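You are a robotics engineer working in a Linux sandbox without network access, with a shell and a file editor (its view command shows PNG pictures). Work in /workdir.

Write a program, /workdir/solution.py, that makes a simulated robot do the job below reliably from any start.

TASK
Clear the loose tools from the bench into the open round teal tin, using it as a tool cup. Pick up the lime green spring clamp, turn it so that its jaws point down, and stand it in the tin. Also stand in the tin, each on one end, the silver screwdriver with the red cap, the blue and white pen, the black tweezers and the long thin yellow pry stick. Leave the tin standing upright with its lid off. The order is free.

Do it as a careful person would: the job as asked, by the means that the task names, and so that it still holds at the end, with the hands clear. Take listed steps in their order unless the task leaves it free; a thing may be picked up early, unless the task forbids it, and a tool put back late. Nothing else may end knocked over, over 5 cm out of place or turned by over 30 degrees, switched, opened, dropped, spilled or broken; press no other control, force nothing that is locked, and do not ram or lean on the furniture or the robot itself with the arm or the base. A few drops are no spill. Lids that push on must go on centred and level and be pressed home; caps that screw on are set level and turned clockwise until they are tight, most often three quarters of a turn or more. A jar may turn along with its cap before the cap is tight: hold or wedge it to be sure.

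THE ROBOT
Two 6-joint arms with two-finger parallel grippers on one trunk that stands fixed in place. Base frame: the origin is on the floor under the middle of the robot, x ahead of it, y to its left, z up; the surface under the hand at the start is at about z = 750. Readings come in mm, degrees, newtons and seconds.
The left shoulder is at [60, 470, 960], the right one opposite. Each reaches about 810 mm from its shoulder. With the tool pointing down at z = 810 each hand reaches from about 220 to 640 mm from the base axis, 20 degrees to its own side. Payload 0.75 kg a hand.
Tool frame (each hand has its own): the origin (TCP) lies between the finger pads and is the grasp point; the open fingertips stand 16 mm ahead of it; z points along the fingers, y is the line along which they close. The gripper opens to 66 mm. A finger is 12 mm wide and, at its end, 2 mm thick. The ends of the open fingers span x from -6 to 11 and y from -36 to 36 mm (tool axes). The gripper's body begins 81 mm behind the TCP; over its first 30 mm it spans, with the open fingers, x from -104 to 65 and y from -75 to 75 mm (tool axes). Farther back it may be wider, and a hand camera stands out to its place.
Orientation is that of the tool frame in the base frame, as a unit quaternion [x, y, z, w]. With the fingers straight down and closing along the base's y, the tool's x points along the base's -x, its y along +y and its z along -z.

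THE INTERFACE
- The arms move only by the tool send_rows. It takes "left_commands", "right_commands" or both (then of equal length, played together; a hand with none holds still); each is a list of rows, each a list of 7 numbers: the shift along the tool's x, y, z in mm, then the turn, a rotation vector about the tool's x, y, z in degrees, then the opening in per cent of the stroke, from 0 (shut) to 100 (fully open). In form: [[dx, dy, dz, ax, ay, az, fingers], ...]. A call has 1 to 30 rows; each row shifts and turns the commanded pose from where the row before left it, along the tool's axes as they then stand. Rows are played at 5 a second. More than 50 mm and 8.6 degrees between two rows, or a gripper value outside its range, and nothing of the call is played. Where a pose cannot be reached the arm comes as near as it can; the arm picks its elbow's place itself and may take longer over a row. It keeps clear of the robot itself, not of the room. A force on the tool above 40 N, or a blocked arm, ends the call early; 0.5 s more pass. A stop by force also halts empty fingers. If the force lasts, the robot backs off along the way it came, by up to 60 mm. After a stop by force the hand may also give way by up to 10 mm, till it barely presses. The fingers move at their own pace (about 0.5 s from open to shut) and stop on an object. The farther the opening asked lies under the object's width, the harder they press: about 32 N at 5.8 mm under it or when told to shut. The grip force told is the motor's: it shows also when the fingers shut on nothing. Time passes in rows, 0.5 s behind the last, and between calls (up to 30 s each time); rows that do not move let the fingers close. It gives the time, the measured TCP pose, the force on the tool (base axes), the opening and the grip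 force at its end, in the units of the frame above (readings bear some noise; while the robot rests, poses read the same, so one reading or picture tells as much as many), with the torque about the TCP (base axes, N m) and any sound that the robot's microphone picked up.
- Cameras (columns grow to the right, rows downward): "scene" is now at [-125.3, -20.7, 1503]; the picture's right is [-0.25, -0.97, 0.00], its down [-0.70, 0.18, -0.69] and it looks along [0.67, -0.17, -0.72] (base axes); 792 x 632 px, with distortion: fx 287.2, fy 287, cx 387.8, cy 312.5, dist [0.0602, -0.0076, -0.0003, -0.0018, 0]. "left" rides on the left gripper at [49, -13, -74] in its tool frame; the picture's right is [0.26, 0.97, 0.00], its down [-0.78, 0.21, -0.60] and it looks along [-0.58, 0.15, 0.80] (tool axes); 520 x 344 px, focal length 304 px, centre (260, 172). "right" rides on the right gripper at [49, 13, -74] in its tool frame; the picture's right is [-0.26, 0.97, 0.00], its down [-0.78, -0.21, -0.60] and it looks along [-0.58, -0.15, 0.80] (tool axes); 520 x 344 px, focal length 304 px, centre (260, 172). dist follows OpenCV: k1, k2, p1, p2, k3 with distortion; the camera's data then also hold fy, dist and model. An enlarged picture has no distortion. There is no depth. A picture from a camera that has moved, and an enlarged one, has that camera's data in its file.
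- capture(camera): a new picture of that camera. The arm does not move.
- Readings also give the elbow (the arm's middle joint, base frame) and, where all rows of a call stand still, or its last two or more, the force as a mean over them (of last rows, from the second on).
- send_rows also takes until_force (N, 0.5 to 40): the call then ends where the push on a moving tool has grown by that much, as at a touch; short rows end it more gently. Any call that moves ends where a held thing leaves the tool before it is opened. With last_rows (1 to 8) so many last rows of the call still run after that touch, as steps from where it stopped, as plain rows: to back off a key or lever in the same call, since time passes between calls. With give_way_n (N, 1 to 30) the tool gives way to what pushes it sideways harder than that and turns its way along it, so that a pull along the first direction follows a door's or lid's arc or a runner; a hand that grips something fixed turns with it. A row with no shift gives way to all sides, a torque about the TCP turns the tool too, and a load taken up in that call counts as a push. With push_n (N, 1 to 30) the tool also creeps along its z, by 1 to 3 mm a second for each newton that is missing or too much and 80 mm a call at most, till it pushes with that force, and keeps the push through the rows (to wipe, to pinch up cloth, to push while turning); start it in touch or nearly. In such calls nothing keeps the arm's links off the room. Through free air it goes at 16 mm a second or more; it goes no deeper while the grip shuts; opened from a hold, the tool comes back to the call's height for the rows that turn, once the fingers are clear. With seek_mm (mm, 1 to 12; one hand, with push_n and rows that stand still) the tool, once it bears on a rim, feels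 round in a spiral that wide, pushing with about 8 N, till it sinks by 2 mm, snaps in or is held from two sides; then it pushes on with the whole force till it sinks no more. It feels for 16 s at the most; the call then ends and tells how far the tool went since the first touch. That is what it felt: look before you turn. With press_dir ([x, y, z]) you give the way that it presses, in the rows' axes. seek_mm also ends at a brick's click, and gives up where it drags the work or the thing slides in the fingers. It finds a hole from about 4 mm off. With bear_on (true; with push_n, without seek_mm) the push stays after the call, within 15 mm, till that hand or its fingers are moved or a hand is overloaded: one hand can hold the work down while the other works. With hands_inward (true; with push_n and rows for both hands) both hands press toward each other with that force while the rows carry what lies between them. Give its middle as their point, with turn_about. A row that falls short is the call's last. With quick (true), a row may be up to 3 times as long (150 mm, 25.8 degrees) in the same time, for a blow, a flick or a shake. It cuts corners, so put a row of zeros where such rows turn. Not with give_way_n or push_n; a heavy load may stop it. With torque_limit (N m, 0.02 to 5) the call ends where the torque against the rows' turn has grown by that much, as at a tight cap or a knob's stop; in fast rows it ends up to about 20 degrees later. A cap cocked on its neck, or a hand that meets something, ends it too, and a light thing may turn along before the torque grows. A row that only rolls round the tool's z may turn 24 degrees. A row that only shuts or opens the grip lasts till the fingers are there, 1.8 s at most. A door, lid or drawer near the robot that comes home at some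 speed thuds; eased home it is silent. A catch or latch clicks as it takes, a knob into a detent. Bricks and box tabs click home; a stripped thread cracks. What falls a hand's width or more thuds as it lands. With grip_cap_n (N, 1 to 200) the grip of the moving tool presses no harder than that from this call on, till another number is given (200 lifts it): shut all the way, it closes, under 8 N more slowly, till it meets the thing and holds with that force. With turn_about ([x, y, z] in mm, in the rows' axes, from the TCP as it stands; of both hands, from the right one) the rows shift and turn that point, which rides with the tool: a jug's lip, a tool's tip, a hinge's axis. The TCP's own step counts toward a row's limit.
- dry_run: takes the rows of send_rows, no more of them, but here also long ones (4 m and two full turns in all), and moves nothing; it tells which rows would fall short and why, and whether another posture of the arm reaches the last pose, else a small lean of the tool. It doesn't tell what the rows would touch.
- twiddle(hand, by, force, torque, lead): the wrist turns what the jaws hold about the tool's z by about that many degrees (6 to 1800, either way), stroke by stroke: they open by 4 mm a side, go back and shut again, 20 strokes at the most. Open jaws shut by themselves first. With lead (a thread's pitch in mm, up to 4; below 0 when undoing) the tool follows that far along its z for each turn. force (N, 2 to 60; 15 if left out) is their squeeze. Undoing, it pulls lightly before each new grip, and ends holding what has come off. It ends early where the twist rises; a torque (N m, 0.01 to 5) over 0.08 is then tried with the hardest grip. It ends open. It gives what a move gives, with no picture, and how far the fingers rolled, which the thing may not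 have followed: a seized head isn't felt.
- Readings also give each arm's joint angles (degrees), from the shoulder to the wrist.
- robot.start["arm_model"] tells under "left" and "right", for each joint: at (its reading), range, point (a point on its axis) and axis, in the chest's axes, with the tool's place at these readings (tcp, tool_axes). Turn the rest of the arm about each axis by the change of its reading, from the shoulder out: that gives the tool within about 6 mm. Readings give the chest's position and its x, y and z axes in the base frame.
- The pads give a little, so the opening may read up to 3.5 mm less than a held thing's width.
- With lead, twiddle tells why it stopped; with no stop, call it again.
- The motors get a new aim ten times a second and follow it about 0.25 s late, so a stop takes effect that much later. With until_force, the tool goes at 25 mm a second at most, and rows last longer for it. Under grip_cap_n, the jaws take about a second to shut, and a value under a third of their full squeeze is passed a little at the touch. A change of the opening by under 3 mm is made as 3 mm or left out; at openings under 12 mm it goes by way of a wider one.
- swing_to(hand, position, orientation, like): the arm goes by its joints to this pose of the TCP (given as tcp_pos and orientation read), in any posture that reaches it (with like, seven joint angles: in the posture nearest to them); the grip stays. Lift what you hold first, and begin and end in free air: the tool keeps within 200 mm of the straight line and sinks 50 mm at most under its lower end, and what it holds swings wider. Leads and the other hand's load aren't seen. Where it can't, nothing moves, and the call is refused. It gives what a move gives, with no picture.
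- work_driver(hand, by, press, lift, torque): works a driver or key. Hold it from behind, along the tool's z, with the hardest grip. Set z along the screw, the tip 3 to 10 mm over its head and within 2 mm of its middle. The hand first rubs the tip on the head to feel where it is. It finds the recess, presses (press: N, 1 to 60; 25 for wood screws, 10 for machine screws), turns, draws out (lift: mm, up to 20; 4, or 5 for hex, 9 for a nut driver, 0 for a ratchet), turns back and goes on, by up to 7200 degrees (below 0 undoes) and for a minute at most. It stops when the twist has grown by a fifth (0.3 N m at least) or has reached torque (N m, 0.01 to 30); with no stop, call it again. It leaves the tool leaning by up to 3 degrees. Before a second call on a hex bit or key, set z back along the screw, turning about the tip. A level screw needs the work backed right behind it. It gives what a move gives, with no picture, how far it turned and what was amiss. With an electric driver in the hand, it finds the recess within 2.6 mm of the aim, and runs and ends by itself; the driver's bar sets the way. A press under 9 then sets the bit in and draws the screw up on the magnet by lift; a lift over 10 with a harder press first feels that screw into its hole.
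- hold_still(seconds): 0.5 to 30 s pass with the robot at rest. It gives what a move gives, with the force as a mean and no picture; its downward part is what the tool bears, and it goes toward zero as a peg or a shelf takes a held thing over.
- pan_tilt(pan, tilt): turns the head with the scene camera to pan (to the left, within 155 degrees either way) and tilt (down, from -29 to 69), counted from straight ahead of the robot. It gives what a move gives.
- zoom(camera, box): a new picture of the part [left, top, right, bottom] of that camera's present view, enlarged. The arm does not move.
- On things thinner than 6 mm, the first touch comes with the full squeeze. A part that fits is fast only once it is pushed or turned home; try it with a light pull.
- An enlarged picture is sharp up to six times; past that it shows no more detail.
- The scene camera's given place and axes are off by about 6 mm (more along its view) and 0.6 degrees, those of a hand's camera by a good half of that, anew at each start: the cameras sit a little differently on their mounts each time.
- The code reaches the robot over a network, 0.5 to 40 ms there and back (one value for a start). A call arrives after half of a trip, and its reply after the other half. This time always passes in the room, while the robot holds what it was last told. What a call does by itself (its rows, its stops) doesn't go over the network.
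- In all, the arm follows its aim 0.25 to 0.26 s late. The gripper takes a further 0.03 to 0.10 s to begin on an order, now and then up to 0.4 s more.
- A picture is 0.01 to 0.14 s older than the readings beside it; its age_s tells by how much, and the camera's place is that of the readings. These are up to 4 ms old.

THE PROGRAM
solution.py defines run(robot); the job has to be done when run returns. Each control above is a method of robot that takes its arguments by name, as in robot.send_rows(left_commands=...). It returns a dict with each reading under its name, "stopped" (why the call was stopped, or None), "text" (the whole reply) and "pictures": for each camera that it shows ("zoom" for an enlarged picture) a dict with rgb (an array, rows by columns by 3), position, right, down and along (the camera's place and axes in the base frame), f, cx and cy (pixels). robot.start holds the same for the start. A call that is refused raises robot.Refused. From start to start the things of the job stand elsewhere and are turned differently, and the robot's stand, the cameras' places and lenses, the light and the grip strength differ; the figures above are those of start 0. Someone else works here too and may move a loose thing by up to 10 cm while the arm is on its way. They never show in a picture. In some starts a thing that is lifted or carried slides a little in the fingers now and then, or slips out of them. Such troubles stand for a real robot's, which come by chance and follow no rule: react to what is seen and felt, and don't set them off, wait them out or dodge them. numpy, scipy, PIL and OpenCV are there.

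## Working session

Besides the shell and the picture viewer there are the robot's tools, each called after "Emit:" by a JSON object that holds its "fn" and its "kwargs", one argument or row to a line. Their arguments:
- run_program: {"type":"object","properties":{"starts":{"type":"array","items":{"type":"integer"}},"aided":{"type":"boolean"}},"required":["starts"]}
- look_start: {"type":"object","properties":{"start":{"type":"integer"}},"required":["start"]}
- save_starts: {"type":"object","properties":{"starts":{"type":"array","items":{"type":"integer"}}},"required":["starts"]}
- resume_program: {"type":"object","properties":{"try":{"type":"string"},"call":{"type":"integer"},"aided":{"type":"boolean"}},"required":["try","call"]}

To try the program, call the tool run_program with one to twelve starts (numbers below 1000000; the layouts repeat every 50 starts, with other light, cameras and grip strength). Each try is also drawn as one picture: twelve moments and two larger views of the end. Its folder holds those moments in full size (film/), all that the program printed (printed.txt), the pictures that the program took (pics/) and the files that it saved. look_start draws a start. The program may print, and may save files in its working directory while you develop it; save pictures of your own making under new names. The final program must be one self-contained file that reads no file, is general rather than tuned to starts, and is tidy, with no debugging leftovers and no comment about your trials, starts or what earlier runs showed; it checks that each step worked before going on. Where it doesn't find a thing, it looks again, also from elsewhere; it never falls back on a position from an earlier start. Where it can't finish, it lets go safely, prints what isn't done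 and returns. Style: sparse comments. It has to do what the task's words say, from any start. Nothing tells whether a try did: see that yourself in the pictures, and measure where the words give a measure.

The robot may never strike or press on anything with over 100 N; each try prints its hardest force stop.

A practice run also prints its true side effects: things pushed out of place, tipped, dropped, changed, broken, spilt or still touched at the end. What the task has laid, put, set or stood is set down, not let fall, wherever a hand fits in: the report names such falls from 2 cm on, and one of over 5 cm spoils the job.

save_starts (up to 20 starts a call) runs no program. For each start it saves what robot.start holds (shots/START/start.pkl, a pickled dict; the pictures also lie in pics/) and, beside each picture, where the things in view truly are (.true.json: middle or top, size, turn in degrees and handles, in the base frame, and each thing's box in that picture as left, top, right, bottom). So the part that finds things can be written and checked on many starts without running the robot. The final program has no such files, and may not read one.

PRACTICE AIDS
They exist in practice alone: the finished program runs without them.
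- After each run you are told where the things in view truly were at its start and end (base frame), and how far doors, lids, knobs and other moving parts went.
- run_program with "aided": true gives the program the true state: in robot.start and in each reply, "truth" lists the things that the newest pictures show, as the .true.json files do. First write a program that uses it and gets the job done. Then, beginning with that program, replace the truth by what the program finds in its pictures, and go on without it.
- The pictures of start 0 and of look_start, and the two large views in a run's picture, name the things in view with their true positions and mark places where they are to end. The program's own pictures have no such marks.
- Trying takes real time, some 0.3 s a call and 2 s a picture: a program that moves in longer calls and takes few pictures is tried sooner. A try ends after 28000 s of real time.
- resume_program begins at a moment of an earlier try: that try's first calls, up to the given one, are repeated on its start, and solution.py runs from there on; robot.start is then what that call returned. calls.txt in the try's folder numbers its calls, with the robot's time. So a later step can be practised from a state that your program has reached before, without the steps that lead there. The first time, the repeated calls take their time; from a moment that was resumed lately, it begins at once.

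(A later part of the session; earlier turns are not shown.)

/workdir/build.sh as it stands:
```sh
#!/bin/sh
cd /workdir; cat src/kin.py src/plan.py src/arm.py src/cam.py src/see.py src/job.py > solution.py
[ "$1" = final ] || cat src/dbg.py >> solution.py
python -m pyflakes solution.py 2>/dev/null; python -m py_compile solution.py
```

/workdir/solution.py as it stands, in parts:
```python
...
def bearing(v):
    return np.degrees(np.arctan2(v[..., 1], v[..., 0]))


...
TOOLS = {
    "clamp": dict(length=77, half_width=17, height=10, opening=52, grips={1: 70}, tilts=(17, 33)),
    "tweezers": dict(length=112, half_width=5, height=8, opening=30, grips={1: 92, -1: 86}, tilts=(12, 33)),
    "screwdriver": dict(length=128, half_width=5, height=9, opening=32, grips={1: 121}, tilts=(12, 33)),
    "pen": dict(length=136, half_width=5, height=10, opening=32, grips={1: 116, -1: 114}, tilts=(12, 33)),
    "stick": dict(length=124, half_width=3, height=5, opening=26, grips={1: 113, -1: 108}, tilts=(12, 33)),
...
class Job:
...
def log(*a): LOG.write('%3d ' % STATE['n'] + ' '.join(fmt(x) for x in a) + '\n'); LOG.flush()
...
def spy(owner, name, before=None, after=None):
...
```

```bash
cd /workdir && cat src/dbg.py src/only.py src/arm.py && grep -n "def tipping_stroke" -A32 src/plan.py && grep -n "def on_edge_near" -B2 -A22 src/see.py && sed -n 38,52p runs/045_start93/calls.txt
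```

```text
import pickle, time, os, traceback
LOG = open('log.txt', 'w'); META = []; TRUTH = []; STATE = dict(n=0, t=0)
NAMES = dict(screwdriver='red capped screwdriver', pen='blue pen', tweezers='black tweezers', stick='yellow pry stick', clamp='lime spring clamp')
def wrap(deg): return (deg + 180) % 360 - 180
def fmt(x):
    if isinstance(x, (float, np.floating)): return '%.2f' % x
    if isinstance(x, np.ndarray): return '[' + ' '.join('%.1f' % v for v in x.ravel()) + ']'
    return str(x)
def log(*a): LOG.write('%3d ' % STATE['n'] + ' '.join(fmt(x) for x in a) + '\n'); LOG.flush()
class Spy:
    def __init__(self, robot): self.r = robot; self.start = robot.start; self.Refused = robot.Refused
    def __getattr__(self, name):
        def call(**k):
            reply = getattr(self.r, name)(**k); STATE['n'] += 1; STATE['t'] = reply.get('time_s', STATE['t'])
            if name not in ('zoom', 'capture'):
                import re
                shape = re.sub(r'[-0-9.]+', '#', reply['text'])
                for line in shape.splitlines():
                    if line not in STATE.setdefault('lines', set()) and name == 'send_rows' and STATE['n'] > 2 or 'short' in line or 'reach' in line:
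                        log('TEXT', reply['text'].splitlines()[shape.splitlines().index(line)][:300])
                    STATE['lines'].add(line)
            if reply.get('stopped'): log('STOP', reply['stopped'])
            if name in ('zoom', 'capture'):
                TRUTH[:] = reply.get('truth', [])
                META.append(dict(n=STATE['n'], truth=list(TRUTH), keys=[x for x in reply if x not in ('pictures', 'truth', 'text')]))
            return reply
        return call
def spy(owner, name, before=None, after=None):
    f = owner[name] if isinstance(owner, dict) else getattr(owner, name)
    def g(*a, **k):
        if before: before(*a, **k)
        r = f(*a, **k)
        if after: after(r, *a, **k)
        return r
    if isinstance(owner, dict): owner[name] = g
    else: setattr(owner, name, g)
def keep(tag, **k):
    if META: META[-1].setdefault('fits', []).append(dict(tag=tag, **k))
def cams(views): return [(v.position, v.axes) for v in views]
def lean(t): return 'lean %.0f@%.0f' % (np.degrees(np.arccos(t.rise[2])), bearing(t.rise))
G = globals()
def a_near(r, views, tool, off, askew, on_wood=False):
    if not on_wood:
        log('  near', r[1], (r[0].middle - tool.middle)[:2], float(wrap(bearing(r[0].axis) - bearing(tool.axis)))); keep('near', tool=vars(r[0]), prior=vars(tool))
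spy(G, 'lying_near', after=a_near)
def a_any(r, view, name, allowed): STATE.setdefault('any', []).append('%s %.2f' % (name[:3], r[1]))
spy(G, 'lying_anywhere', after=a_any)
def a_tin(r, views, seeds): STATE.setdefault('any', []).append('tin %.2f' % r[1]); STATE['tin'] = r[1]
spy(G, 'tin_near', after=a_tin)
spy(G, 'find_lid', after=lambda r, v: STATE.setdefault('any', []).append('lid %.2f' % r[1]))
def a_survey(r, job):
    b = job.bench
    log('SURVEY t=%.0f' % STATE['t'], ', '.join(STATE.pop('any', [])), 'tin', b.tin, *[n[:3] + fmt(np.array([*t.middle[:2], bearing(t.axis)])) for n, t in b.lying.items()])
    keep('survey', tin=b.tin, lid=b.lid, lying={n: vars(t) for n, t in b.lying.items()})
    if not os.path.exists('bench.pkl') and b.room is not None:
        pickle.dump(dict(tin=b.tin, lid=b.lid, lying={n: (t.middle, t.axis) for n, t in b.lying.items()}, room=b.room.astype(np.float16), headroom=b.headroom.astype(np.float16)), open('bench.pkl', 'wb'))
spy(Job, 'survey', before=lambda j: STATE.pop('any', 0), after=a_survey)
spy(Job, 'pick', before=lambda j, g, t: log('PICK', t.name, g.hand, np.array([g.end, g.reach, g.tilt, g.roll, g.skew, g.cost]), "aside %d" % g.aside, "fix", j.scene_shift[:2]), after=lambda r, j, g, t: log('  lifted', j.arms[g.hand].width, 'grip z', j.taken[1][2] - g.pose(t)[0][2]))
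spy(Job, 'lay_flat', before=lambda j, t: log('LAYFLAT', t.middle[:2], float(bearing(t.axis))))
spy(G, 'tipping_stroke', after=lambda r, b, h, R, t: log('TIP', h, r))
spy(Job, 'relay', before=lambda j, g, t, s: log('RELAY to', s.middle[:2], float(bearing(s.axis))))
spy(Job, 'lay', before=lambda j, g, p, R: log('  lay', p))
def a_feel(r, arm, end, rise=UP, point=np.zeros(3), step=2.0):
    o = arm.p + arm.R @ point - end; log('  felt', bool(o[2] > 0), arm.p - STATE['p0'], 'astray', (o - rise * o[2] / rise[2])[:2], 'force', arm.force)
def b_feel(arm, end, rise=UP, point=np.zeros(3), step=2.0):
    STATE.update(p0=arm.p)
    if step == 3.0: log('  online', float(np.linalg.norm(np.cross(arm.p + arm.R @ point - end, rise))))
spy(Arm, 'feel', before=b_feel, after=a_feel)
def a_align(r, view, tin): log('  align', r, 'tin', STATE['tin'], tin[:2], spin_of(view.axes @ STATE['cam'][1].T), view.position - STATE['cam'][0]); keep('align', cam=cams([view]), tin=tin)
spy(G, 'align_on_tin', before=lambda v, t: STATE.update(cam=(v.position, v.axes)), after=a_align)
def a_standing(r, views, tool, tin, off):
    log('    in', tool.name, r[1], r[0].foot - tin - [0, 0, 3], lean(r[0])); keep('standing', tool=vars(r[0]), prior=vars(tool), cam=cams(views), tin=tin)
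spy(G, 'standing_near', after=a_standing)
def a_held(r, views, tool, reach, tin, off, askew):
    log('  held', r[1], r[0].foot - tool.foot, '%.1f deg' % np.degrees(np.arccos(np.clip(r[0].rise @ tool.rise, -1, 1))), 'tin', STATE['tin']); keep('held', tool=vars(r[0]), prior=vars(tool), cam=cams(views), tin=tin, reach=reach)
spy(G, 'held_near', after=a_held)
def a_way(r, bench, grasp, blocked):
    STATE['floor'] = r[0]; log('  way', (r[0] - bench.tin)[:2], 'lean %.0f@%.0f' % (np.degrees(np.arccos(r[2][2])), bearing(r[2])), 'az %.0f' % bearing(r[1][:, 2]), 'gap %.0f' % min(99, contents_gap(bench, r[0] - r[1] @ grasp.foot + 3 * r[2], r[1], 12)))
spy(G, 'way_in', after=a_way)
def a_lower(r, job, grasp, earlier, spot, blocked):
    arm = job.arms[grasp.hand]
    log('  DOWN' if r else '  NOT IN', (arm.p + arm.R @ grasp.foot if r else blocked[-1] if blocked else np.zeros(3)) - job.bench.tin - [0, 0, 3])
def b_sync(arm): STATE['c0'] = arm.command
def a_sync(r, arm):
    if arm.command is not STATE['c0']: log('RESYNC', arm.hand, STATE['c0'][0] - arm.command[0], spin_of(STATE['c0'][1] @ arm.command[1].T))
spy(Arm, 'resync', before=b_sync, after=a_sync)
spy(Job, 'lower_in', after=a_lower)
def a_route(r, bench, hand, start, goal, opening, load, other):
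    gap = path_gap(bench, hand, r, opening, load, other)
    if gap.min() < 8: log('  tight route', hand, gap[0], gap.min(), gap[-1])
spy(G, 'route', after=a_route)
TRACE = open('trace.txt', 'w')
def a_read(r, arm, reply):
    if hasattr(arm, 'command'):
        import inspect
        who = [f.function for f in inspect.stack(0)[2:7] if f.function not in ('g', 'send', 'follow')]
        TRACE.write('%3d %s %-14s p %s cmd-p %s F %s w %.1f/%.0f g %.0f q %s\n' % (STATE['n'], arm.hand[0], '<'.join(who[:2]), fmt(arm.p), fmt(STATE['cmd'] - arm.p), fmt(arm.force), arm.width, arm.opening, reply[arm.hand + '_finger_force'], np.round(arm.q).astype(int))); TRACE.flush()
spy(Arm, 'read', after=a_read)
spy(Arm, 'send', before=lambda arm, poses, *a, **k: STATE.update(cmd=poses[-1][0]))
_init = Setback.__init__
def _setback(self, *a): log('SETBACK', *a); _init(self, *a)
Setback.__init__ = _setback
_run = run
def run(robot):
    try: _run(Spy(robot))
    except Exception: log(traceback.format_exc()); print(traceback.format_exc()[-600:])
    finally:
        log('END t=%.0f' % STATE['t']); pickle.dump(META, open('meta.pkl', 'wb'))

# ---- one tool only (practice only)
ONLY = "stick"
_survey = Job.survey
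def survey(job):
    if 'end' not in STATE:
        STATE['end'] = (1, -1)[int(abs(job.robot.start['left_tcp_pos'][0]) * 10) % 2]
        TOOLS[ONLY]['grips'] = {STATE['end']: TOOLS[ONLY]['grips'][STATE['end']]}
        print('end', STATE['end'])
    ok = _survey(job)
    job.misses.update({n: 6 for n in TOOLS if n != ONLY})
    return ok
Job.survey = survey
Job.report = lambda job: print([t for t in TRUTH if t['name'] == NAMES[ONLY]])
_lines = free_lines
def free_lines(bench, name, blocked):
    foot, lean, rise, cost = _lines(bench, name, blocked)
    return foot, lean, rise, cost + 0.5 * np.abs(foot[:, 1] - bench.tin[1])


# ---------------------------------------------------------------- arms

class Arm:
    """Moves one arm, leading each joint by as much as friction makes it lag."""

    def __init__(self, robot, hand):
        self.robot, self.hand = robot, hand
        self.read(robot.start)
        self.command = (self.p, self.R)
        self.sense = np.zeros(6)
        self.opening = 66.0

    def read(self, reply):
        self.p = np.array(reply[self.hand + "_tcp_pos"], float)
        self.R = Rotation.from_quat(reply[self.hand + "_orientation"]).as_matrix()
        self.q = ik(self.hand, self.p, self.R)
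        self.force = np.array(reply[self.hand + "_force"], float)
        self.width = reply[self.hand + "_grip_width"]

    def lead(self, q, sense):
        reach = np.linalg.norm((arm_frames(self.hand, q)[1] - SHOULDER[self.hand])[:2])
        return sense * np.array([0.15, 0.72 if sense[1] > 0 else 0.1 + 0.0034 * reach, 0.35, 0.2, 0.3, 0.2])

    def send(self, poses, opening=None):
        """Plays commanded poses; returns whether they all ran."""
        if opening is not None:
            self.opening = opening
        rows, ends = [], []
        p0, R0 = self.command
        for p, R in poses:
            twist = spin_of(R0.T @ R)
            n = int(max(np.linalg.norm(p - p0) / 48, np.linalg.norm(twist) / 8.4)) + 1
            for i in range(n):
                shift = (R0 @ spin(twist * i / n)).T @ (p - p0) / n
                rows.append([*map(float, shift), *map(float, twist / n), float(np.clip(self.opening / 0.66, 0, 100))])
                ends.append((p0 + (p - p0) * (i + 1) / n, R0 @ spin(twist * (i + 1) / n)))
            p0, R0 = p, R
        for i in range(0, len(rows), 30):
            reply = self.robot.send_rows(**{self.hand + "_commands": rows[i:i + 30]})
            self.read(reply)
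            self.command = ends[min(i + 30, len(rows)) - 1]
            if reply["stopped"] or "short by" in reply["text"]:
                self.command, self.sense = (self.p, self.R), np.zeros(6)
                return False
        return True

    def follow(self, path, opening=None, fresh=False):
        trim = np.clip(ik(self.hand, *self.command) - self.q - self.lead(self.q, self.sense), -0.6, 0.6) * (not fresh)
        poses, turning_point, before = [], self.q, self.sense
        for q in path:
            moved = np.abs(q - turning_point) > 0.07
            self.sense = np.where(moved, np.sign(q - turning_point), self.sense)
            turning_point = np.where(moved, q, turning_point)
            kept = trim * (self.sense == before) * np.exp(-np.abs(q - self.q) / 12)
            poses.append(fk(self.hand, q + self.lead(q, self.sense) + kept))
        return self.send(poses, opening)

    def line(self, p, R=None, step=20.0, opening=None, fresh=False):
        R = self.R if R is None else R
        twist = spin_of(R @ self.R.T)
        n = int(max(np.linalg.norm(p - self.p) / step, np.linalg.norm(twist) / (0.25 * step))) + 1
        parts = np.linspace(0, 1, n + 1)[1:, None]
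        path = ik(self.hand, self.p + parts * (p - self.p), spin(parts * twist) @ self.R)
        return self.follow(path, opening, fresh)

    def lag(self):
        return self.p[2] - self.command[0][2]

    def resync(self):
        """Makes up for any drift between the robot's commanded pose and the one kept here."""
        p, R = fk(self.hand, self.q + self.lead(self.q, self.sense))
        if np.linalg.norm(self.command[0] - p) > 7 or np.linalg.norm(spin_of(self.command[1] @ R.T)) > 1.5:
            self.command = (p, R)

    def grip(self, opening, rows, rise=0.0):
        """Sets the fingers. A small rise of the command takes weight off the hand without lifting it."""
        if not self.send([(self.command[0] + rise * UP, self.command[1])] * rows, opening):
            self.send([self.command] * rows)

    def feel(self, end, rise=UP, point=np.zeros(3), step=2.0):
        """Leads a point of the tool frame down the line that rises from end, until something holds the hand back."""
        self.line(self.p - step * rise)
        lags, forces, steered = [], [], np.zeros(3)
        for _ in range(8 + int((self.p + self.R @ point - end) @ rise / step)):
            offset = self.p + self.R @ point - end
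            if offset[2] < 0:
                return
            lags.append(self.lag())
            forces.append(self.force[2])
            steer = np.clip(steered - 0.45 * (offset - rise * offset[2] / rise[2]), -7, 7) - steered
            steered += steer
            if not self.send([(self.command[0] - step * rise + steer, self.command[1])]):
                return
            behind = self.lag() - np.median(lags[-6:])
            pressing = self.force[2] - np.median(forces[-6:]) > 3 or np.linalg.norm(self.force) > 34
            if len(lags) > 1 and (behind > 1 and pressing or behind > 7):
                return
342:def tipping_stroke(bench, hand, R, tool):
343-    """The ends of a push with shut fingers across the upper handle of a clamp on its edge, toward the freer side."""
344-    handle = (tool.middle - 25 * tool.axis) * [1, 1, 0] + (BENCH + 19) * UP
345-    ways = np.outer([-1, 1], np.cross(UP, tool.axis))
346-    strokes = handle + np.array([-28, 22])[:, None] * ways[:, None] - R @ FINGERTIP
347-    room = np.minimum(bench.flat_gap(handle + 30 * ways, tool.name), hand_gap(bench, strokes, R, 0).min(1))
348-    return strokes[(room - overreach(ik(hand, strokes, R)).sum(1)).argmax()]
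349-
350-
351-def arm_balls(hand, q):
352-    """Centres and radii of balls that cover the forearm and the hand."""
353-    elbow, wrist, p, R = arm_frames(hand, q)
354-    forearm = elbow[..., None, :] + np.linspace(0, 1, 7)[:, None] * (wrist - elbow)[..., None, :]
355-    parts = np.array([[0, 0, 0, 38], [0, 0, -45, 55], [0, 0, -96, 78], [-75, 0, -115, 42], [0, 0, -150, 50]], float)
356-    return np.concatenate([forearm, placed(parts[:, :3], p, R)], -2), np.concatenate([np.full(7, 45.0), parts[:, 3]])
357-
358-
359-def path_gap(bench, hand, path, opening, load, other):
360-    """How clear each posture is; other gives the balls of the other arm."""
361-    p, R = fk(hand, path)
362-    centres, radii = arm_balls(hand, path)
363-    tips = placed(box_points(hand_boxes(opening)[0][:1]), p, R)
364-    gap = np.minimum(hand_gap(bench, p, R, opening), bench.gap(centres[:, 2:7]).min(-1) - 35)
365-    gap = np.minimum(gap, tips[..., 2].min(-1) - BENCH - 8)
366-    gap = np.minimum(gap, (np.linalg.norm(centres[:, :, None] - other[0], axis=-1) - radii[:, None] - other[1]).min((1, 2)))
367-    if load is not None:
368-        held = placed(load, p, R)
369-        gap = np.minimum(gap, np.minimum(bench.gap(held), held[..., 2] - BENCH - 12).min(-1))
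370-        points, _ = bench.contents(above=TIN_RIM)
371-        if len(points):
372-            gap = np.minimum(gap, np.linalg.norm(held[:, :, None] - points, axis=-1).min((1, 2)) - 12)
373-    return gap
374-
165-
166-
167:def on_edge_near(view, clamp):
168-    """The best match for the clamp on its edge, pointing either way."""
169-    fits = [lying_near([view], Lying(clamp.name, clamp.middle, end * clamp.axis, True), 16, 12) for end in (1, -1)]
170-    return max(fits, key=lambda fit: fit[1])
171-
172-
173-def lying_anywhere(view, name, allowed):
174-    """The best match for a tool among the allowed places, and how good it is."""
175-    length = TOOLS[name]["length"]
176-    key = SHAPES[name][0][1]
177-    spots = spots_of(view, key, BENCH + 4, 60000)
178-    spots = spots[allowed(spots)]
179-    if not len(spots):
180-        return None, -1.0
181-    spots = evenly(spots, 6, 16000)
182-    angles = RANDOM.uniform(0, 360, len(spots))
183-    ends, colours = zip(*[part[:2] for part in SHAPES[name]])
184-    keyed = [s for s in range(1, length) if colours[np.searchsorted(ends, s)] == key]
185-    middles = spots + (length / 2 - RANDOM.choice(keyed, len(spots)))[:, None] * heading(angles)
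186-
187-    def score(params, step):
188-        return match([view], name, lying_poses(name, params), step, on_wood=True) - ~allowed(params)
189-
38 58.0 s send_rows
39 58.7 s send_rows
40 59.6 s send_rows
41 60.3 s send_rows
42 61.0 s send_rows
43 62.0 s send_rows
44 63.3 s send_rows
45 64.9 s send_rows
46 69.7 s send_rows
47 69.8 s capture
48 70.0 s zoom
49 70.1 s zoom
50 81.0 s send_rows
51 81.0 s capture
52 82.3 s send_rows
```

```bash
cd /workdir && cat src/see.py
```

```text
# ---------------------------------------------------------------- seeing

KNOT_CELLS = 8
SEEN_IN_TIN = {"clamp": 0.6, "tweezers": 0.07, "stick": 0.02, "screwdriver": 0.03, "pen": 0.09}

# Stretches of each tool from its tail to its head: where the stretch ends, its colour, and there
# how far its two arms lie from the middle, their half width and their half height.
SHAPES = {
    "clamp": [(0, "lime", 15, 2.2, 5), (46, "lime", 4.3, 4, 5), (77, "lime", 2.7, 2.7, 5)],
    "open clamp": [(0, "lime", 4.2, 2.2, 5), (46, "lime", 4.5, 4, 5), (77, "lime", 9.7, 2.7, 5)],
    "screwdriver": [(0, "red", 0, 5.5, 5.5), (10, "red", 0, 5.5, 5.5), (10.1, "grey", 0, 3, 3), (45, "grey", 0, 3, 3),
                    (49, "grey", 0, 4.5, 4.5), (94, "grey", 0, 4.5, 4.5), (103, "grey", 0, 2, 2),
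                    (103.1, "black", 0, 1, 1), (128, "black", 0, 1, 1)],
    "pen": [(0, "blue", 0, 3, 3), (4, "blue", 0, 5.5, 5.5), (38, "blue", 0, 5.5, 5.5), (97, "grey", 0, 4.7, 4.7),
            (126, "blue", 0, 4.7, 4.7), (136, "blue", 0, 1, 1)],
    "tweezers": [(0, "black", 0, 1, 3.5), (16, "black", 0.8, 0.8, 4), (62, "black", 3.6, 0.8, 4.5),
                 (112, "black", 4.4, 0.6, 1.2)],
    "stick": [(0, "yellow", 0, 2.5, 2.5), (114, "yellow", 0, 2.5, 2.5), (124, "yellow", 0, 0.8, 0.8)],
}


def outline(shape, step):
    """Stations along a shape, with one more beyond each end."""
    ends, colours, *sizes = zip(*SHAPES[shape])
    count = round(ends[-1] / step)
    along = np.concatenate([[-2], (np.arange(count) + 0.5) * ends[-1] / count, [ends[-1] + 2]])
    part = np.clip(np.searchsorted(ends, along), 0, len(ends) - 1)
    return along, np.array(colours)[part], *(np.interp(along, ends, size) for size in sizes)


def standing_out(view, shape, tail, axis, across, step, tin, on_wood):
    """For each pose and station: how well the tool stands out from both its sides, and whether that is in view."""
    along, colours, spread, half_width, half_height = outline(shape, step)
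    middle = (tail[:, None] + along[:, None] * axis[:, None]).astype(np.float32)
    sight = view.position - (tail + along.mean() * axis)
    sideways = unit(np.cross(axis, sight))
    facing = (sideways * across).sum(-1, keepdims=True)
    flat, edgewise = np.abs(facing), np.sqrt(np.maximum(1 - facing**2, 0))
    sizes = half_width * flat, half_height * edgewise
    half = np.where(spread > 0, np.add(*sizes), np.hypot(*sizes))
    uv = view.project(middle)
    wide = view.project(middle + sideways[:, None]) - uv
    arm = view.project(middle + spread[:, None] * (np.sign(facing) * across)[:, None]) - uv if spread.any() else 0
    inner = arm + np.maximum(half - spread * flat, 0)[..., None] / 2 * wide
    outer = arm + (half + 1 + 0.3 * step)[..., None] * wide
    probes = uv + np.stack([inner, -inner, outer, -outer])
    a, b, left, right = view.colour_at(probes, colours)
    value = np.clip((a + b) / 2 - np.maximum(left, right), -0.2, 1)
    if view.change is not None:
        a, b, left, right = lookup(view.change, probes[..., 0] - 0.5, probes[..., 1] - 0.5)
        fresh = np.minimum(*(np.abs((a + b) / 2 - side).sum(-1) for side in (left, right))) - np.abs(left - right).sum(-1) / 4
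        value = 0.4 * value + 0.6 * np.clip(fresh / 0.7, 0, 1)
    if on_wood:
        value *= view.colour_at(uv + np.stack([outer + 2 * wide, -outer - 2 * wide]), "wood").mean(0)**2
    seen = view.seen_at(uv) * np.where(colours == "red", 2.5, 1)
    if tin is not None:
        seen *= over_rim(view, middle, tin) * np.linalg.norm(np.cross(axis, unit(sight)), axis=-1, keepdims=True)
    return value, seen


def over_rim(view, points, tin):
    """Whether the camera sees points that are in or above the tin."""
    sight = view.position - points
    back = (TIN_RIM - points[..., 2]) / sight[..., 2]
    mouth = np.hypot(points[..., 0] + back * sight[..., 0] - tin[0], points[..., 1] + back * sight[..., 1] - tin[1])
    return np.where(back > 0, ramp(mouth, TIN_BORE, TIN_BORE - 2), 1)


def match(views, shape, poses, step, tin=None, on_wood=False):
    """About 0.8 where the views show the whole tool plainly, and below 0 where it is missing."""
    values = []
    for view in views:
        value, seen = standing_out(view, shape, *poses, step, tin, on_wood)
        beyond = (seen * np.maximum(value, 0))[:, [0, -1]].sum(1)
        values.append(((seen * (value - 0.15))[:, 1:-1].sum(1) - beyond) / (value.shape[1] - 2))
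    return (np.mean(values, 0) + np.min(values, 0)) / 2


def clamp_match(views, tin):
    """A measure of how well a clamp in the tin explains the lime there; its arms hide too much for outlines."""
    along, _, spread, _, _ = (a[1:-1] for a in outline("clamp", 5.0))
    patches = []
    for view in views:
        zone = np.zeros_like(view.clear)
        cv2.fillConvexPoly(zone, cv2.convexHull(view.project(pillar(tin, 46, TIN_RIM + 24)).astype(np.int32)), 1)
        v, u = np.nonzero(view.pixels_of("lime") * zone > 0.5)
        patches.append((np.c_[u, v] + 0.5)[RANDOM.permutation(len(u))[:60]])

    def measure(tail, axis, across):
        spine = tail[:, None, None] + along[:, None] * axis[:, None, None]
        arms = spine + np.outer([-1, 1], spread)[..., None] * across[:, None, None]
        total = 0
        for view, pixels in zip(views, patches):
            uv = view.project(arms)
            seen = view.seen_at(uv) * over_rim(view, arms, tin)
            total = total + (seen * (view.colour_at(uv, "lime") - 0.8)).mean((1, 2))
            if len(pixels):
                first, span = uv[:, :, None, 0], uv[:, :, None, -1] - uv[:, :, None, 0]
                part = np.clip(((pixels - first) * span).sum(-1) / ((span**2).sum(-1) + 1), 0, 1)
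                apart = np.linalg.norm(pixels - first - part[..., None] * span, axis=-1).min(1)
                apart *= np.linalg.norm(view.position - tin) / view.f[0]
                total = total + (1 / (1 + (apart / 7)**2)).mean(1)
        return total / len(views)

    return measure


def climb(score, seeds, spread, climbers=16, rounds=14, brood=30):
    """The best parameters found by random steps from the best seeds. Score takes them and a coarseness."""
    values = np.concatenate([score(part, 7.0) for part in np.array_split(seeds, len(seeds) // 4000 + 1)])
    best = []
    for _ in range(min(climbers, len(seeds))):
        best.append(seeds[values.argmax()])
        values[(np.abs(seeds - best[-1]) <= spread).all(1)] = -np.inf
    best = np.array(best)
    for i in range(rounds):
        keep = max(2, round(climbers * 0.87**i))
        best = best[:keep]
        steps = RANDOM.standard_t(3, (len(best), brood * climbers // keep, len(spread))) * spread * 0.8**i
        steps *= RANDOM.random(steps.shape) < 0.7
        steps[:, 0] = 0
        tried = best[:, None] + steps
        values = score(tried.reshape(-1, len(spread)), 5.0 if i < rounds / 3 else 2.5).reshape(len(best), -1)
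        best = tried[np.arange(len(best)), values.argmax(1)][np.argsort(-values.max(1))]
    return best[0], values.max()


def spots_of(view, colour, z, count):
    """Random places on the level z at which the picture shows thin things of a colour."""
    image = view.pixels_of(colour)
    if colour == "black":
        image = ramp(cv2.morphologyEx(image, cv2.MORPH_TOPHAT, np.ones((25, 25))), 0.4, 0.9)
    v, u = np.nonzero(image * view.clear > 0.5)
    chosen = RANDOM.permutation(len(u))[:count]
    return view.on_level(np.c_[u[chosen], v[chosen]] + 0.5, z)


def evenly(spots, cell, count):
    """Draws from the spots so that every square of that size which holds any is as likely as the next."""
    firsts = np.unique(np.round(spots[:, :2] / cell), axis=0, return_index=True)[1]
    return spots[RANDOM.choice(firsts, count)]


def lying_poses(name, params, on_edge=False):
    axis = heading(params[:, 2])
    middle = np.c_[params[:, :2], np.full(len(params), BENCH + TOOLS[name]["height"] / 2)]
    across = np.cross(UP, axis)
    if on_edge:
        middle, axis, across = middle + 6 * UP, unit(axis - 0.155 * UP), unit(UP + 0.155 * axis)
    return middle - axis * TOOLS[name]["length"] / 2, axis, across


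def lying_near(views, tool, off, askew, on_wood=False):
    """The tool as seen near where it is thought to lie, and how well it matches."""
    thought, doubt = np.array([*tool.middle[:2], bearing(tool.axis)]), np.array([off, off, askew])

    def score(params, step):
        value = match(views, tool.name, lying_poses(tool.name, params, tool.on_edge), step, on_wood=on_wood)
        return value - 0.01 * (((params - thought) / doubt)**2).sum(1)

    found, value = climb(score, thought + 1.4 * doubt * RANDOM.normal(size=(3000, 3)), np.array([2.5, 2.5, 2.5]), 8)
    return Lying(tool.name, found, heading(found[2]), tool.on_edge), value


def on_edge_near(view, clamp):
    """The best match for the clamp on its edge, pointing either way."""
    fits = [lying_near([view], Lying(clamp.name, clamp.middle, end * clamp.axis, True), 16, 12) for end in (1, -1)]
    return max(fits, key=lambda fit: fit[1])


def lying_anywhere(view, name, allowed):
    """The best match for a tool among the allowed places, and how good it is."""
    length = TOOLS[name]["length"]
    key = SHAPES[name][0][1]
    spots = spots_of(view, key, BENCH + 4, 60000)
    spots = spots[allowed(spots)]
    if not len(spots):
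        return None, -1.0
    spots = evenly(spots, 6, 16000)
    angles = RANDOM.uniform(0, 360, len(spots))
    ends, colours = zip(*[part[:2] for part in SHAPES[name]])
    keyed = [s for s in range(1, length) if colours[np.searchsorted(ends, s)] == key]
    middles = spots + (length / 2 - RANDOM.choice(keyed, len(spots)))[:, None] * heading(angles)

    def score(params, step):
        return match([view], name, lying_poses(name, params), step, on_wood=True) - ~allowed(params)

    found, _ = climb(score, np.c_[middles[:, :2], angles], np.array([4.0, 4.0, 3.0]))
    tools = [lying_near([view], Lying(name, found, end * heading(found[2])), 5, 2, True) for end in (1, -1)]
    return max(tools, key=lambda pair: pair[1])


def upright_poses(name, end, foot, rise, across):
    across = unit(across - (across * rise).sum(-1, keepdims=True) * rise)
    return (foot + TOOLS[name]["length"] * rise, -rise, across) if end > 0 else (foot, rise, across)


def held_near(views, tool, reach, tin, off, askew):
    """The tool, held at reach above its foot, as seen near where it is thought to hang, and how well it matches."""
    shape = "open clamp" if tool.name == "clamp" else tool.name
    doubt = np.array([off, off, 0.7 * off, *[reach * np.radians(askew)] * 2])

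    def pose(params):
        rise = unit(reach * tool.rise + params[:, 3:] @ np.eye(2, 3))
        return tool.foot + params[:, :3] + reach * (tool.rise - rise), rise

    def score(params, step):
        poses = upright_poses(tool.name, tool.end, *pose(params), tool.across)
        return match(views, shape, poses, step, tin) - 0.02 * np.log1p((params / doubt)**2 / 2).sum(1)

    found, value = climb(score, doubt * RANDOM.standard_t(5, (16000, 5)), np.full(5, 3.0), rounds=16, brood=40)
    foot, rise = pose(found[None])
    return Upright(tool.name, tool.end, foot[0], rise[0], tool.across), value


def standing_near(views, tool, tin, off):
    """A tool in the tin as seen, its foot thought to be within about off of where it was, and how well it matches."""
    room = TIN_BORE - min(tool.spec["half_width"], 4)
    mouth = tool.foot + tool.rise * (TIN_RIM - tool.foot[2]) / tool.rise[2]
    thought = np.array([*(tool.foot - tin)[:2], tool.foot[2] - TIN_FLOOR, *(mouth - tin)[:2], bearing(tool.across) / 6])

    def pose(params):
        foot = np.append(tin[:2], TIN_FLOOR) + params[:, :3]
        return foot, unit(np.append(tin[:2], TIN_RIM) + params[:, 3:5] @ np.eye(2, 3) - foot), heading(6 * params[:, 5])

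    def score(params, step):
        radii = np.stack([np.hypot(params[:, 0], params[:, 1]), np.hypot(params[:, 3], params[:, 4])])
        height, slid = params[:, 2], (params - thought)[:, :2]
        cost = 0.01 * np.maximum(0, radii - room).sum(0) + 0.015 * np.log1p((slid**2).sum(1) / off**2)
        cost += 0.002 * np.abs(height) + 0.01 * np.maximum(0, -3 - height) + 0.1 * np.maximum(0, height - 45)
        poses = upright_poses(tool.name, tool.end, *pose(params))
        return (lime(*poses) if lime else match(views, tool.name, poses, step, tin)) - cost

    lime = clamp_match(views, tin) if tool.name == "clamp" else None
    count = 6000
    near = thought + RANDOM.normal(size=(count // 3, 6)) * 3
    mouths = heading(RANDOM.uniform(0, 360, count)) * room * RANDOM.random((count, 1))**0.3
    feet = np.c_[thought[:2] + RANDOM.normal(size=(count, 2)) * off, RANDOM.exponential(4, count)]
    far = np.c_[feet, mouths[:, :2], RANDOM.uniform(0, 30, count)]
    found, value = climb(score, np.concatenate([near, far]), np.full(6, 2.5), rounds=16, brood=40)
    foot, rise, across = pose(found[None])
    return Upright(tool.name, tool.end, foot[0], rise[0], upright_poses(tool.name, 1, foot, rise, across)[2][0]), value


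def tin_match(view, centres, step, turns=None):
    """How well the picture shows an open tin at each of the places, the camera being turned by turns."""
    gap = 0.6 + 0.35 * step
    toward = bearing(view.position - centres)[:, None]
    ring = heading(toward + np.linspace(0, 360, round(120 / step), endpoint=False))
    far = heading(toward + np.linspace(95, 265, round(60 / step)))
    wall = heading(toward + np.repeat([-85, 85], round(24 / step)))
    base = heading(toward + np.linspace(-60, 60, round(24 / step)))
    levels = np.tile(np.linspace(BENCH + 8, TIN_RIM - 2, round(24 / step)), 2)[:, None]

    def read(colour, ways, radius, z):
        points = centres[:, None] + radius * ways + (z - BENCH) * UP
        if turns is not None:
            points = view.position + (points - view.position) @ turns
        uv = view.project(points)
        return view.colour_at(uv, colour), view.seen_at(uv)

    def edge(colour, ways, radius, z, contrast):
        (inside, seen), (outside, _) = (read(colour, ways, radius + way * gap, z) for way in (-1, 1))
        return (np.clip((inside - outside) / contrast, -0.3, 1) * seen).mean(1)

    hollow, lip = (read("black", ring, radius, TIN_RIM)[0] for radius in (TIN_BORE - gap - 0.5, TIN_BORE + 1))
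    rim = np.clip((hollow - lip) / 0.5, -0.3, 1)
    teal = read("teal", ring, TIN_BORE - 4, TIN_RIM)[0].mean(1)
    sides = 0.8 * edge("dull", far, TIN_RADIUS, TIN_RIM, 0.9) + 0.5 * edge("dull", wall, TIN_RADIUS, levels, 0.6)
    bodiless = ramp(read("black", base, TIN_RADIUS, BENCH + 28)[0], 0.7, 0.3).mean(1)
    return (sides + 0.7 * edge("dull", base, TIN_RADIUS, BENCH, 0.4) + 1.5 * rim.mean(1) + 0.5 * teal - 1.5 * bodiless) / 4


def tin_near(views, seeds):
    """The tin's place, sought from the seeds, and how well it matches."""
    def score(xy, step):
        return np.mean([tin_match(view, xy @ np.eye(2, 3) + BENCH * UP, step) for view in views], 0)

    if not len(seeds):
        return None, -1.0
    seeds = evenly(seeds, 12, 12000)[:, :2] + RANDOM.normal(size=(12000, 2)) * 8
    found, value = climb(score, seeds, np.full(2, 3.0), 16, 12, 16)
    return np.append(found, BENCH), value


def find_lid(view):
    """The lid's place and how well it matches: a teal disc with wood around it."""
    ring = heading(np.arange(0, 360, 15.0))

    def score(xy, step):
        def share(colour, radius):
            uv = view.project((xy @ np.eye(2, 3) + LID_TOP * UP)[:, None] + radius * ring)
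            return (view.colour_at(uv, colour) * view.seen_at(uv)).mean(1)

        return (share("teal", 15) + share("teal", LID_RADIUS - 2) - share("teal", LID_RADIUS + 3) + share("wood", 46)) / 3

    spots = spots_of(view, "teal", LID_TOP, 4000)
    if not len(spots):
        return None, -1.0
    found, value = climb(score, spots[:, :2], np.full(2, 3.0), 8, 10, 16)
    return np.append(found, BENCH), value


def hide_tin(bench, view):
    view.hide(pillar(bench.tin, TIN_RADIUS + 3, TIN_RIM), 1)
    for tool in bench.standing.values():
        view.hide(box_corners(tool.points()[:, None], 7).reshape(-1, 3), 1)


def draw_charts(bench, view):
    """Whatever is not wood, nor a thing of the job, may be equipment as tall as the picture allows.
    What the tools in the tin screen off is taken from the last picture with the tin empty."""
    hide_tin(bench, view)
    screened = view.clear == 0
    if bench.lid is not None:
        view.hide(pillar(bench.lid, LID_RADIUS + 3, LID_TOP), 2)
    for tool in bench.lying.values():
        view.hide(np.concatenate([pillar(end, tool.spec["half_width"], BENCH + 10) for end in tool.points()[::8]]), 1)
    cells = CHART_CORNER + CHART_CELL * np.stack(np.indices(CHART_SIZE), -1)
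    u, v = np.moveaxis(view.project(cells) - 0.5, -1, 0)
    bare, warmth = view.pixels_of("wood"), view.logs[..., 0] - view.logs[..., 2]
    usual = np.median(lookup(warmth, u[..., 0], v[..., 0])[lookup(bare, u[..., 0], v[..., 0]) > 0.5])
    bare = ndimage.median_filter(np.maximum(bare * (warmth < usual + 0.2), 1 - view.clear), 3)
    if bench.standing:
        bare[screened] = bench.bare[screened]
    else:
        bench.bare = bare
    wood = lookup(ndimage.grey_opening(bare, 5), u, v, cv2.BORDER_CONSTANT) > 0.5
    patches, _ = ndimage.label(ndimage.binary_erosion(wood[..., 0], iterations=7))
    wide = np.isin(patches, 1 + np.flatnonzero(np.bincount(patches.ravel())[1:] > 150))
    spots, _ = ndimage.label(~wood[..., 0], np.ones((3, 3)))
    wood[np.bincount(spots.ravel())[spots] <= KNOT_CELLS] = True
    top = ndimage.binary_dilation(wide, iterations=13, mask=wood[..., 0])
    behind_edge = np.cumsum(top, 0) > 3
    solid = np.logical_and.accumulate(~wood, 2) & behind_edge[..., None] & (cells[..., 2] <= BENCH + EQUIPMENT_HEIGHT)
    bench.room = CHART_CELL * ndimage.distance_transform_edt(top)
    outside, inside = ndimage.distance_transform_edt(~solid), ndimage.distance_transform_edt(solid)
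    bench.headroom = CHART_CELL * (outside - inside + solid - 0.5)


def align_on_tin(view, tin):
    """Corrects the camera of a view so that it sees the tin where that stands; returns how well it matches."""
    look = unit(np.append(tin[:2], TIN_RIM) - view.position)
    side = unit(np.cross(look, UP))
    frame = np.array([side, np.cross(look, side), look])
    doubt = np.array([6.0, 6.0, 4.0, 4.0, 12.0])

    # The turn of the camera about its three axes, and its place: round the tin in height, and along its view.
    def camera(params):
        orbit = spin(params[:, 3:4] * side)
        shift = (orbit @ look) * (params[:, 4:] - distance) + distance * look
        return orbit @ spin(params[:, :3] * [1, 1, 2] @ frame), shift

    def score(params, step):
        turns, shift = camera(params)
        return tin_match(view, tin - shift, step, turns) - 0.01 * ((params / doubt)**2).sum(1)

    distance = np.linalg.norm(np.append(tin[:2], TIN_RIM) - view.position)
    seeds = RANDOM.normal(size=(8000, 5)) * doubt * [1, 1, 0.3, 0.5, 0.5]
    found, value = climb(score, seeds, np.array([0.5, 0.5, 1.0, 2.0, 5.0]), 8, 16, 40)
    turns, shift = camera(found[None])
    view.axes, view.position = turns[0] @ view.axes, view.position + shift[0]
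    return value
```

```bash
cd /workdir && ./build.sh && cat > src/inject3.py <<'EOF'

# ---- clamp taken as disturbed, stop after the clamp is in (practice only)
_jinit = Job.__init__
def _jinit2(job, robot):
    _jinit(job, robot); job.clamp_disturbed = True
Job.__init__ = _jinit2
_survey = Job.survey
def survey(job):
    ok = _survey(job)
    job.misses.update({n: 6 for n in TOOLS if n != "clamp"})
    return ok
Job.survey = survey
spy(G, 'on_edge_near', after=lambda r, v, c: log('EDGE', r[1], r[0].middle[:2], float(bearing(r[0].axis))))
EOF
cat src/inject3.py >> solution.py && python -m py_compile solution.py && echo ok
```

```text
ok
```

Emit:
{"fn": "resume_program", "kwargs": {
  "try": "045_start93",
  "call": 46,
  "aided": true
}}

```text
start 93: the program ran to its end; ended at 190 s after 84 calls; force stops 0; side effects: none; picture: runs/047_start93/film.png
truly, at the start (base frame, mm): lime spring clamp middle [410.0, 66.0, 755.0], turned -120.0 degrees; teal tin top [549.0, 163.0, 754.0], turned 133.0 degrees; red capped screwdriver middle [347.0, 68.0, 755.0], turned 100.0 degrees; blue pen middle [339.0, -88.0, 755.0], turned -52.0 degrees; black tweezers middle [345.0, 181.0, 754.0], turned 31.0 degrees; yellow pry stick middle [416.0, 178.0, 752.0], turned -90.0 degrees; clamp arm middle [395.0, 73.0, 755.0], turned to -0.0 degrees (shut 0.0, open 28.0); black tweezers leg middle [347.0, 177.0, 754.0], turned to -0.0 degrees (shut 0.0, open 4.0); teal tin lid middle [500.0, 330.0, 755.0], turned -90.0 degrees; glue brush middle [570.0, -112.0, 754.0], turned -90.0 degrees; test button middle [595.0, -25.0, 773.0], slid to -0.0 (shut 0.0, open 2.0); teal tin middle [549.0, 163.0, 781.0], turned 133.0 degrees; heating plate switch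 middle [613.0, 260.0, 782.0], turned to -9.0 degrees (shut -9.0, open 9.0); shielded earpiece speaker middle [597.0, 330.0, 754.0], turned -88.0 degrees; speaker tester middle [625.0, 5.0, 763.0], turned -90.0 degrees; heat dial middle [603.0, 114.0, 779.0], turned to 0.0 degrees (shut 0.0, open 180.0)
truly, at the end (base frame, mm): lime spring clamp middle [544.0, 150.0, 792.0], turned -51.0 degrees; teal tin top [549.0, 163.0, 754.0], turned 133.0 degrees; red capped screwdriver middle [347.0, 68.0, 755.0], turned 100.0 degrees; blue pen middle [339.0, -88.0, 755.0], turned -52.0 degrees; black tweezers middle [345.0, 181.0, 754.0], turned 31.0 degrees; yellow pry stick middle [416.0, 178.0, 752.0], turned -90.0 degrees; squeezed glue tube middle [448.0, 594.0, 757.0], turned -90.0 degrees; teal tin lid middle [500.0, 330.0, 755.0], turned -90.0 degrees; pink pick middle [542.0, 620.0, 761.0], turned -28.0 degrees; right white box middle [542.0, 632.0, 778.0], turned -93.0 degrees; curing button middle [620.0, -490.0, 813.0], slid to -0.0 (shut 0.0, open 2.0); blue test board middle [573.0, 494.0, 757.0], turned -44.0 degrees; removed phone display middle [574.0, 669.0, 807.0], turned -128.0 degrees; white film scrap middle [471.0, 740.0, 763.0], turned -60.0 degrees; glue pot lid middle [588.0, -353.0, 766.0], turned -90.0 degrees; large foam tray middle [471.0, 749.0, 761.0], turned -95.0 degrees
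truly, parts that move: clamp arm turns from 0 (shut) to 28 (open) degrees: -0 at the start, -0 to 28 on the way, -0 at the end; black tweezers leg turns from 0 (shut) to 4 (open) degrees: -0 at the start, -0 to -0 on the way, -0 at the end; test button slides from 0 (shut) to 2 (open) mm: -0 at the start, -0 to -0 on the way, -0 at the end; heating plate switch turns from -9 (shut) to 9 (open) degrees: -9 at the start, -9 to -9 on the way, -9 at the end; heat dial turns from 0 (shut) to 180 (open) degrees: 0 at the start, 0 to 0 on the way, 0 at the end; curing button slides from 0 (shut) to 2 (open) mm: -0 at the start, -0 to -0 on the way, -0 at the end; red capped screwdriver swivel turns from 0 (shut) to 360 (open) degrees: -0 at the start, -0 to -0 on the way, -0 at the end
Not done: standing the tweezers in the tin.
Not done: standing the screwdriver in the tin.
Not done: standing the pen in the tin.
Not done: standing the stick in the tin.
```

```bash
cd /workdir && cat runs/047_start93/log.txt; ls runs/047_start93 runs/047_start93/pics
```

```text
  6 SURVEY t=72 tin 0.24, tin 0.61, lid 0.41, lid 0.97, cla 0.62, twe 0.18, scr -1.00, pen 0.80, sti -0.00, cla 0.62, twe 0.81, scr 0.85, pen 0.08, sti 0.81 tin [537.1 160.0 750.0] cla[428.9 64.8 34.4] pen[329.0 -86.4 -52.5] twe[337.3 177.6 29.9] scr[337.8 73.4 -82.0] sti[407.1 174.1 89.1]
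  6 LAYFLAT [428.9 64.8] 34.39
  8   near 0.79 [9.6 16.8] -4.46
  8   near 0.63 [11.5 17.5] -2.98
  8 EDGE 0.79 [438.4 81.6] 29.94
  8   near 0.52 [0.6 13.4] -9.60
  8 TIP left [400.7 91.9 785.0 425.7 48.6 785.0]
 16 SURVEY t=97 tin 0.23, tin 0.62, tin 0.14, tin 0.62, lid 0.42, lid 0.96, cla 0.84, twe 0.18, scr -1.00, pen 0.79, sti -0.00, cla 0.84, twe 0.81, scr 0.85, pen 0.08, sti 0.81 tin [537.2 159.8 750.0] cla[436.5 52.2 34.6] pen[328.9 -86.5 -52.4] twe[337.4 177.6 30.0] scr[337.8 73.4 -81.9] sti[407.0 174.0 89.0]
 16 PICK clamp left [1.0 70.0 22.3 0.0 0.0 0.2] aside 0 fix [0.0 0.0]
 18   near 0.32 [18.5 20.6] 2.82
 22 SURVEY t=114 tin 0.23, tin 0.61, tin -0.16, tin 0.61, lid 0.38, lid 0.96, cla 0.83, twe 0.16, scr -1.00, pen 0.79, sti -0.00, cla 0.84, twe 0.81, scr 0.84, pen 0.09, sti 0.81 tin [553.3 176.0 750.0] cla[452.5 67.7 35.0] pen[345.3 -70.8 -52.4] twe[353.8 193.4 30.0] scr[354.2 89.1 -82.0] sti[423.4 190.1 89.2]
 22 PICK clamp left [1.0 70.0 22.3 0.0 0.0 0.2] aside 0 fix [16.4 15.9]
 24   near 0.61 [2.3 4.3] 4.11
 27   near 0.53 [1.4 0.4] -1.48
 33   felt True [2.9 -1.8 -13.2] astray [0.1 0.1] force [-16.6 23.1 9.5]
 35 TEXT left_mean force: [-6.65, 9.38, 4.86]
 35 TEXT right_mean force: [-1.66, 0.47, 0.1]
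 38   felt True [0.1 0.0 -0.2] astray [0.1 0.2] force [-9.2 12.0 13.3]
 40 TEXT heard: thud
 41   lifted 13.20 grip z -2.03
 45   align 0.85 tin 0.61 [553.7 175.8] [-0.2 0.3 1.1] [0.7 1.5 7.2]
 45   way [1.1 -2.8] lean 0@0 az -68 gap 99
 48   held 0.54 [2.9 14.5 -1.3] 2.9 deg tin 0.71
 48   way [1.5 -2.6] lean 0@0 az -60 gap 99
 52   held 0.52 [0.6 1.8 0.2] 1.8 deg tin 0.73
 53   online 2.23
 73   felt False [0.8 -1.6 -66.5] astray [-1.6 1.2] force [-1.5 -0.9 5.7]
 73   DOWN [-0.1 -1.4 6.1]
 79   align 0.68 tin 0.51 [553.7 175.8] [-0.5 -0.3 1.6] [1.0 2.3 7.7]
 79     in clamp 0.90 [2.0 -0.1 3.0] lean 15@-68
 84 SURVEY t=190 tin 0.23, tin 0.49, tin 0.15, tin 0.49, lid 0.41, lid 0.96, cla -0.14, twe 0.20, scr -1.00, pen 0.79, sti -0.00, cla -1.00, twe 0.81, scr 0.83, pen 0.08, sti 0.81 tin [555.7 175.7 750.0] pen[347.3 -69.8 -52.5] twe[355.7 194.5 30.1] scr[356.0 90.0 -81.9] sti[425.3 190.7 89.1]
 84 END t=190
runs/047_start93:
bench.pkl
calls.txt
film
film.png
log.txt
meta.pkl
pics
printed.txt
solution.py
trace.txt

runs/047_start93/pics:
061_scene.json
061_scene.png
062_zoom.json
062_zoom.png
063_zoom.json
063_zoom.png
066_left.json
066_left.png
074_scene.json
074_scene.png
075_zoom.json
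075_zoom.png
076_zoom.json
076_zoom.png
079_left.json
079_left.png
081_scene.json
081_scene.png
082_zoom.json
082_zoom.png
083_zoom.json
083_zoom.png
086_left.json
086_left.png
089_left.json
089_left.png
107_zoom.json
107_zoom.png
110_right.json
110_right.png
112_zoom.json
112_zoom.png
113_right.json
113_right.png
116_zoom.json
116_zoom.png
117_right.json
117_right.png
146_zoom.json
146_zoom.png
147_right.json
147_right.png
151_scene.json
151_scene.png
152_zoom.json
152_zoom.png
153_zoom.json
153_zoom.png
```

View /workdir/runs/047_start93/film.png

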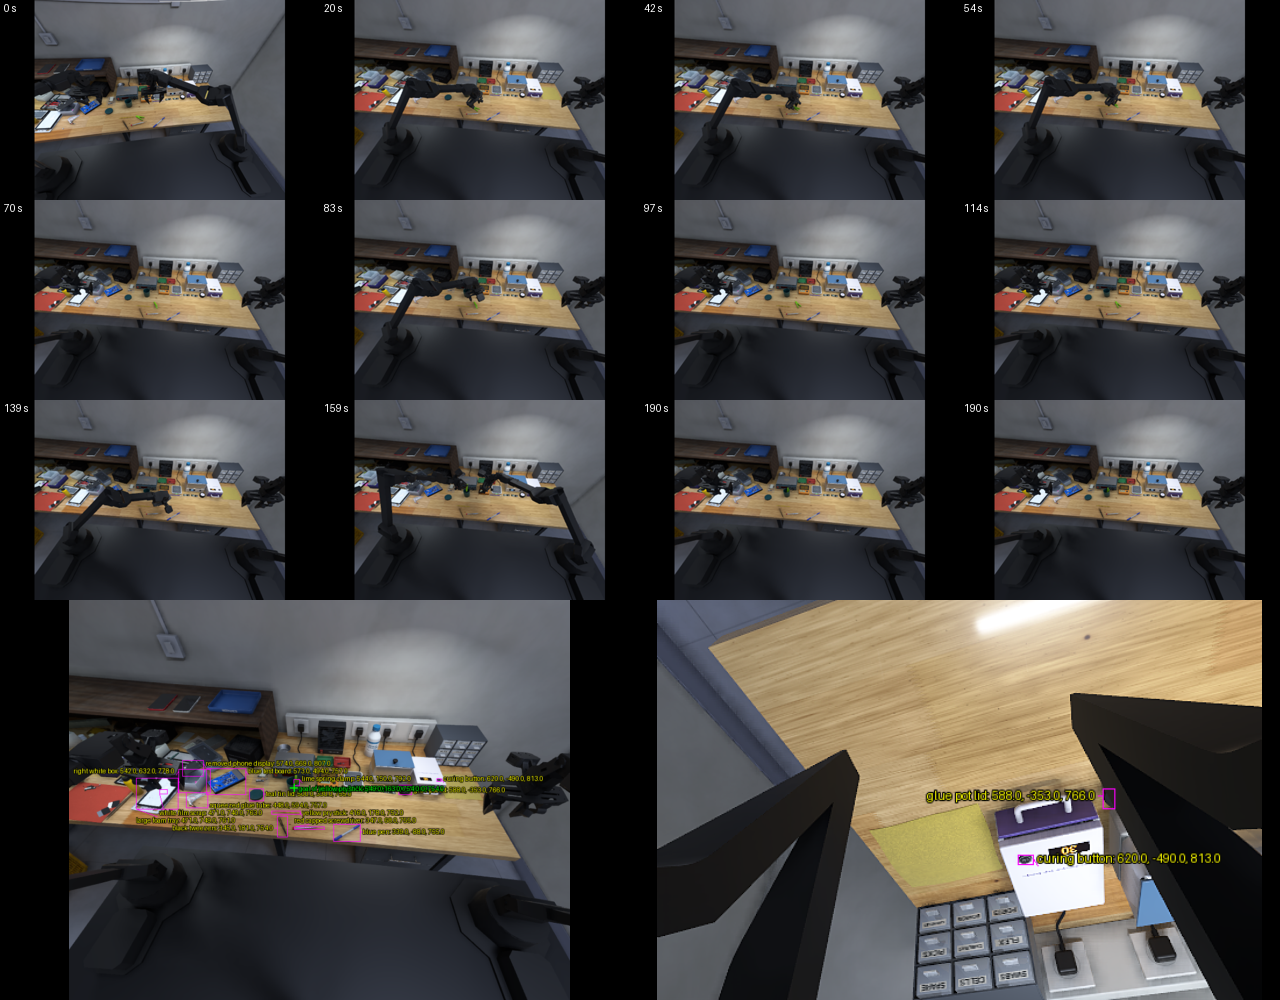

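```bash
cd /workdir && python -c "
from PIL import Image
ims=[Image.open('runs/047_start93/pics/%s.png'%n).convert('RGB') for n in ('066_left','079_left')]
o=Image.new('RGB',(1040,344))
for i,m in enumerate(ims): o.paste(m,(520*i,0))
o.save('v/a.png')"; grep -l thud runs/045_*/log.txt | wc -l; grep -B1 -A1 thud runs/045_start85/log.txt runs/045_start88/log.txt | cut -c1-160
```

```text
9
runs/045_start85/log.txt- 61   felt True [0.8 -1.0 -0.1] astray [0.0 -2.1] force [-1.0 -2.5 13.3]
runs/045_start85/log.txt: 63 TEXT heard: thud
runs/045_start85/log.txt- 64   lifted 11.60 grip z -0.93
--
runs/045_start88/log.txt- 29   felt True [0.9 1.3 -0.2] astray [0.6 -1.7] force [-17.2 -16.6 15.2]
runs/045_start88/log.txt: 31 TEXT heard: thud
runs/045_start88/log.txt- 32   lifted 12.80 grip z -0.52
```

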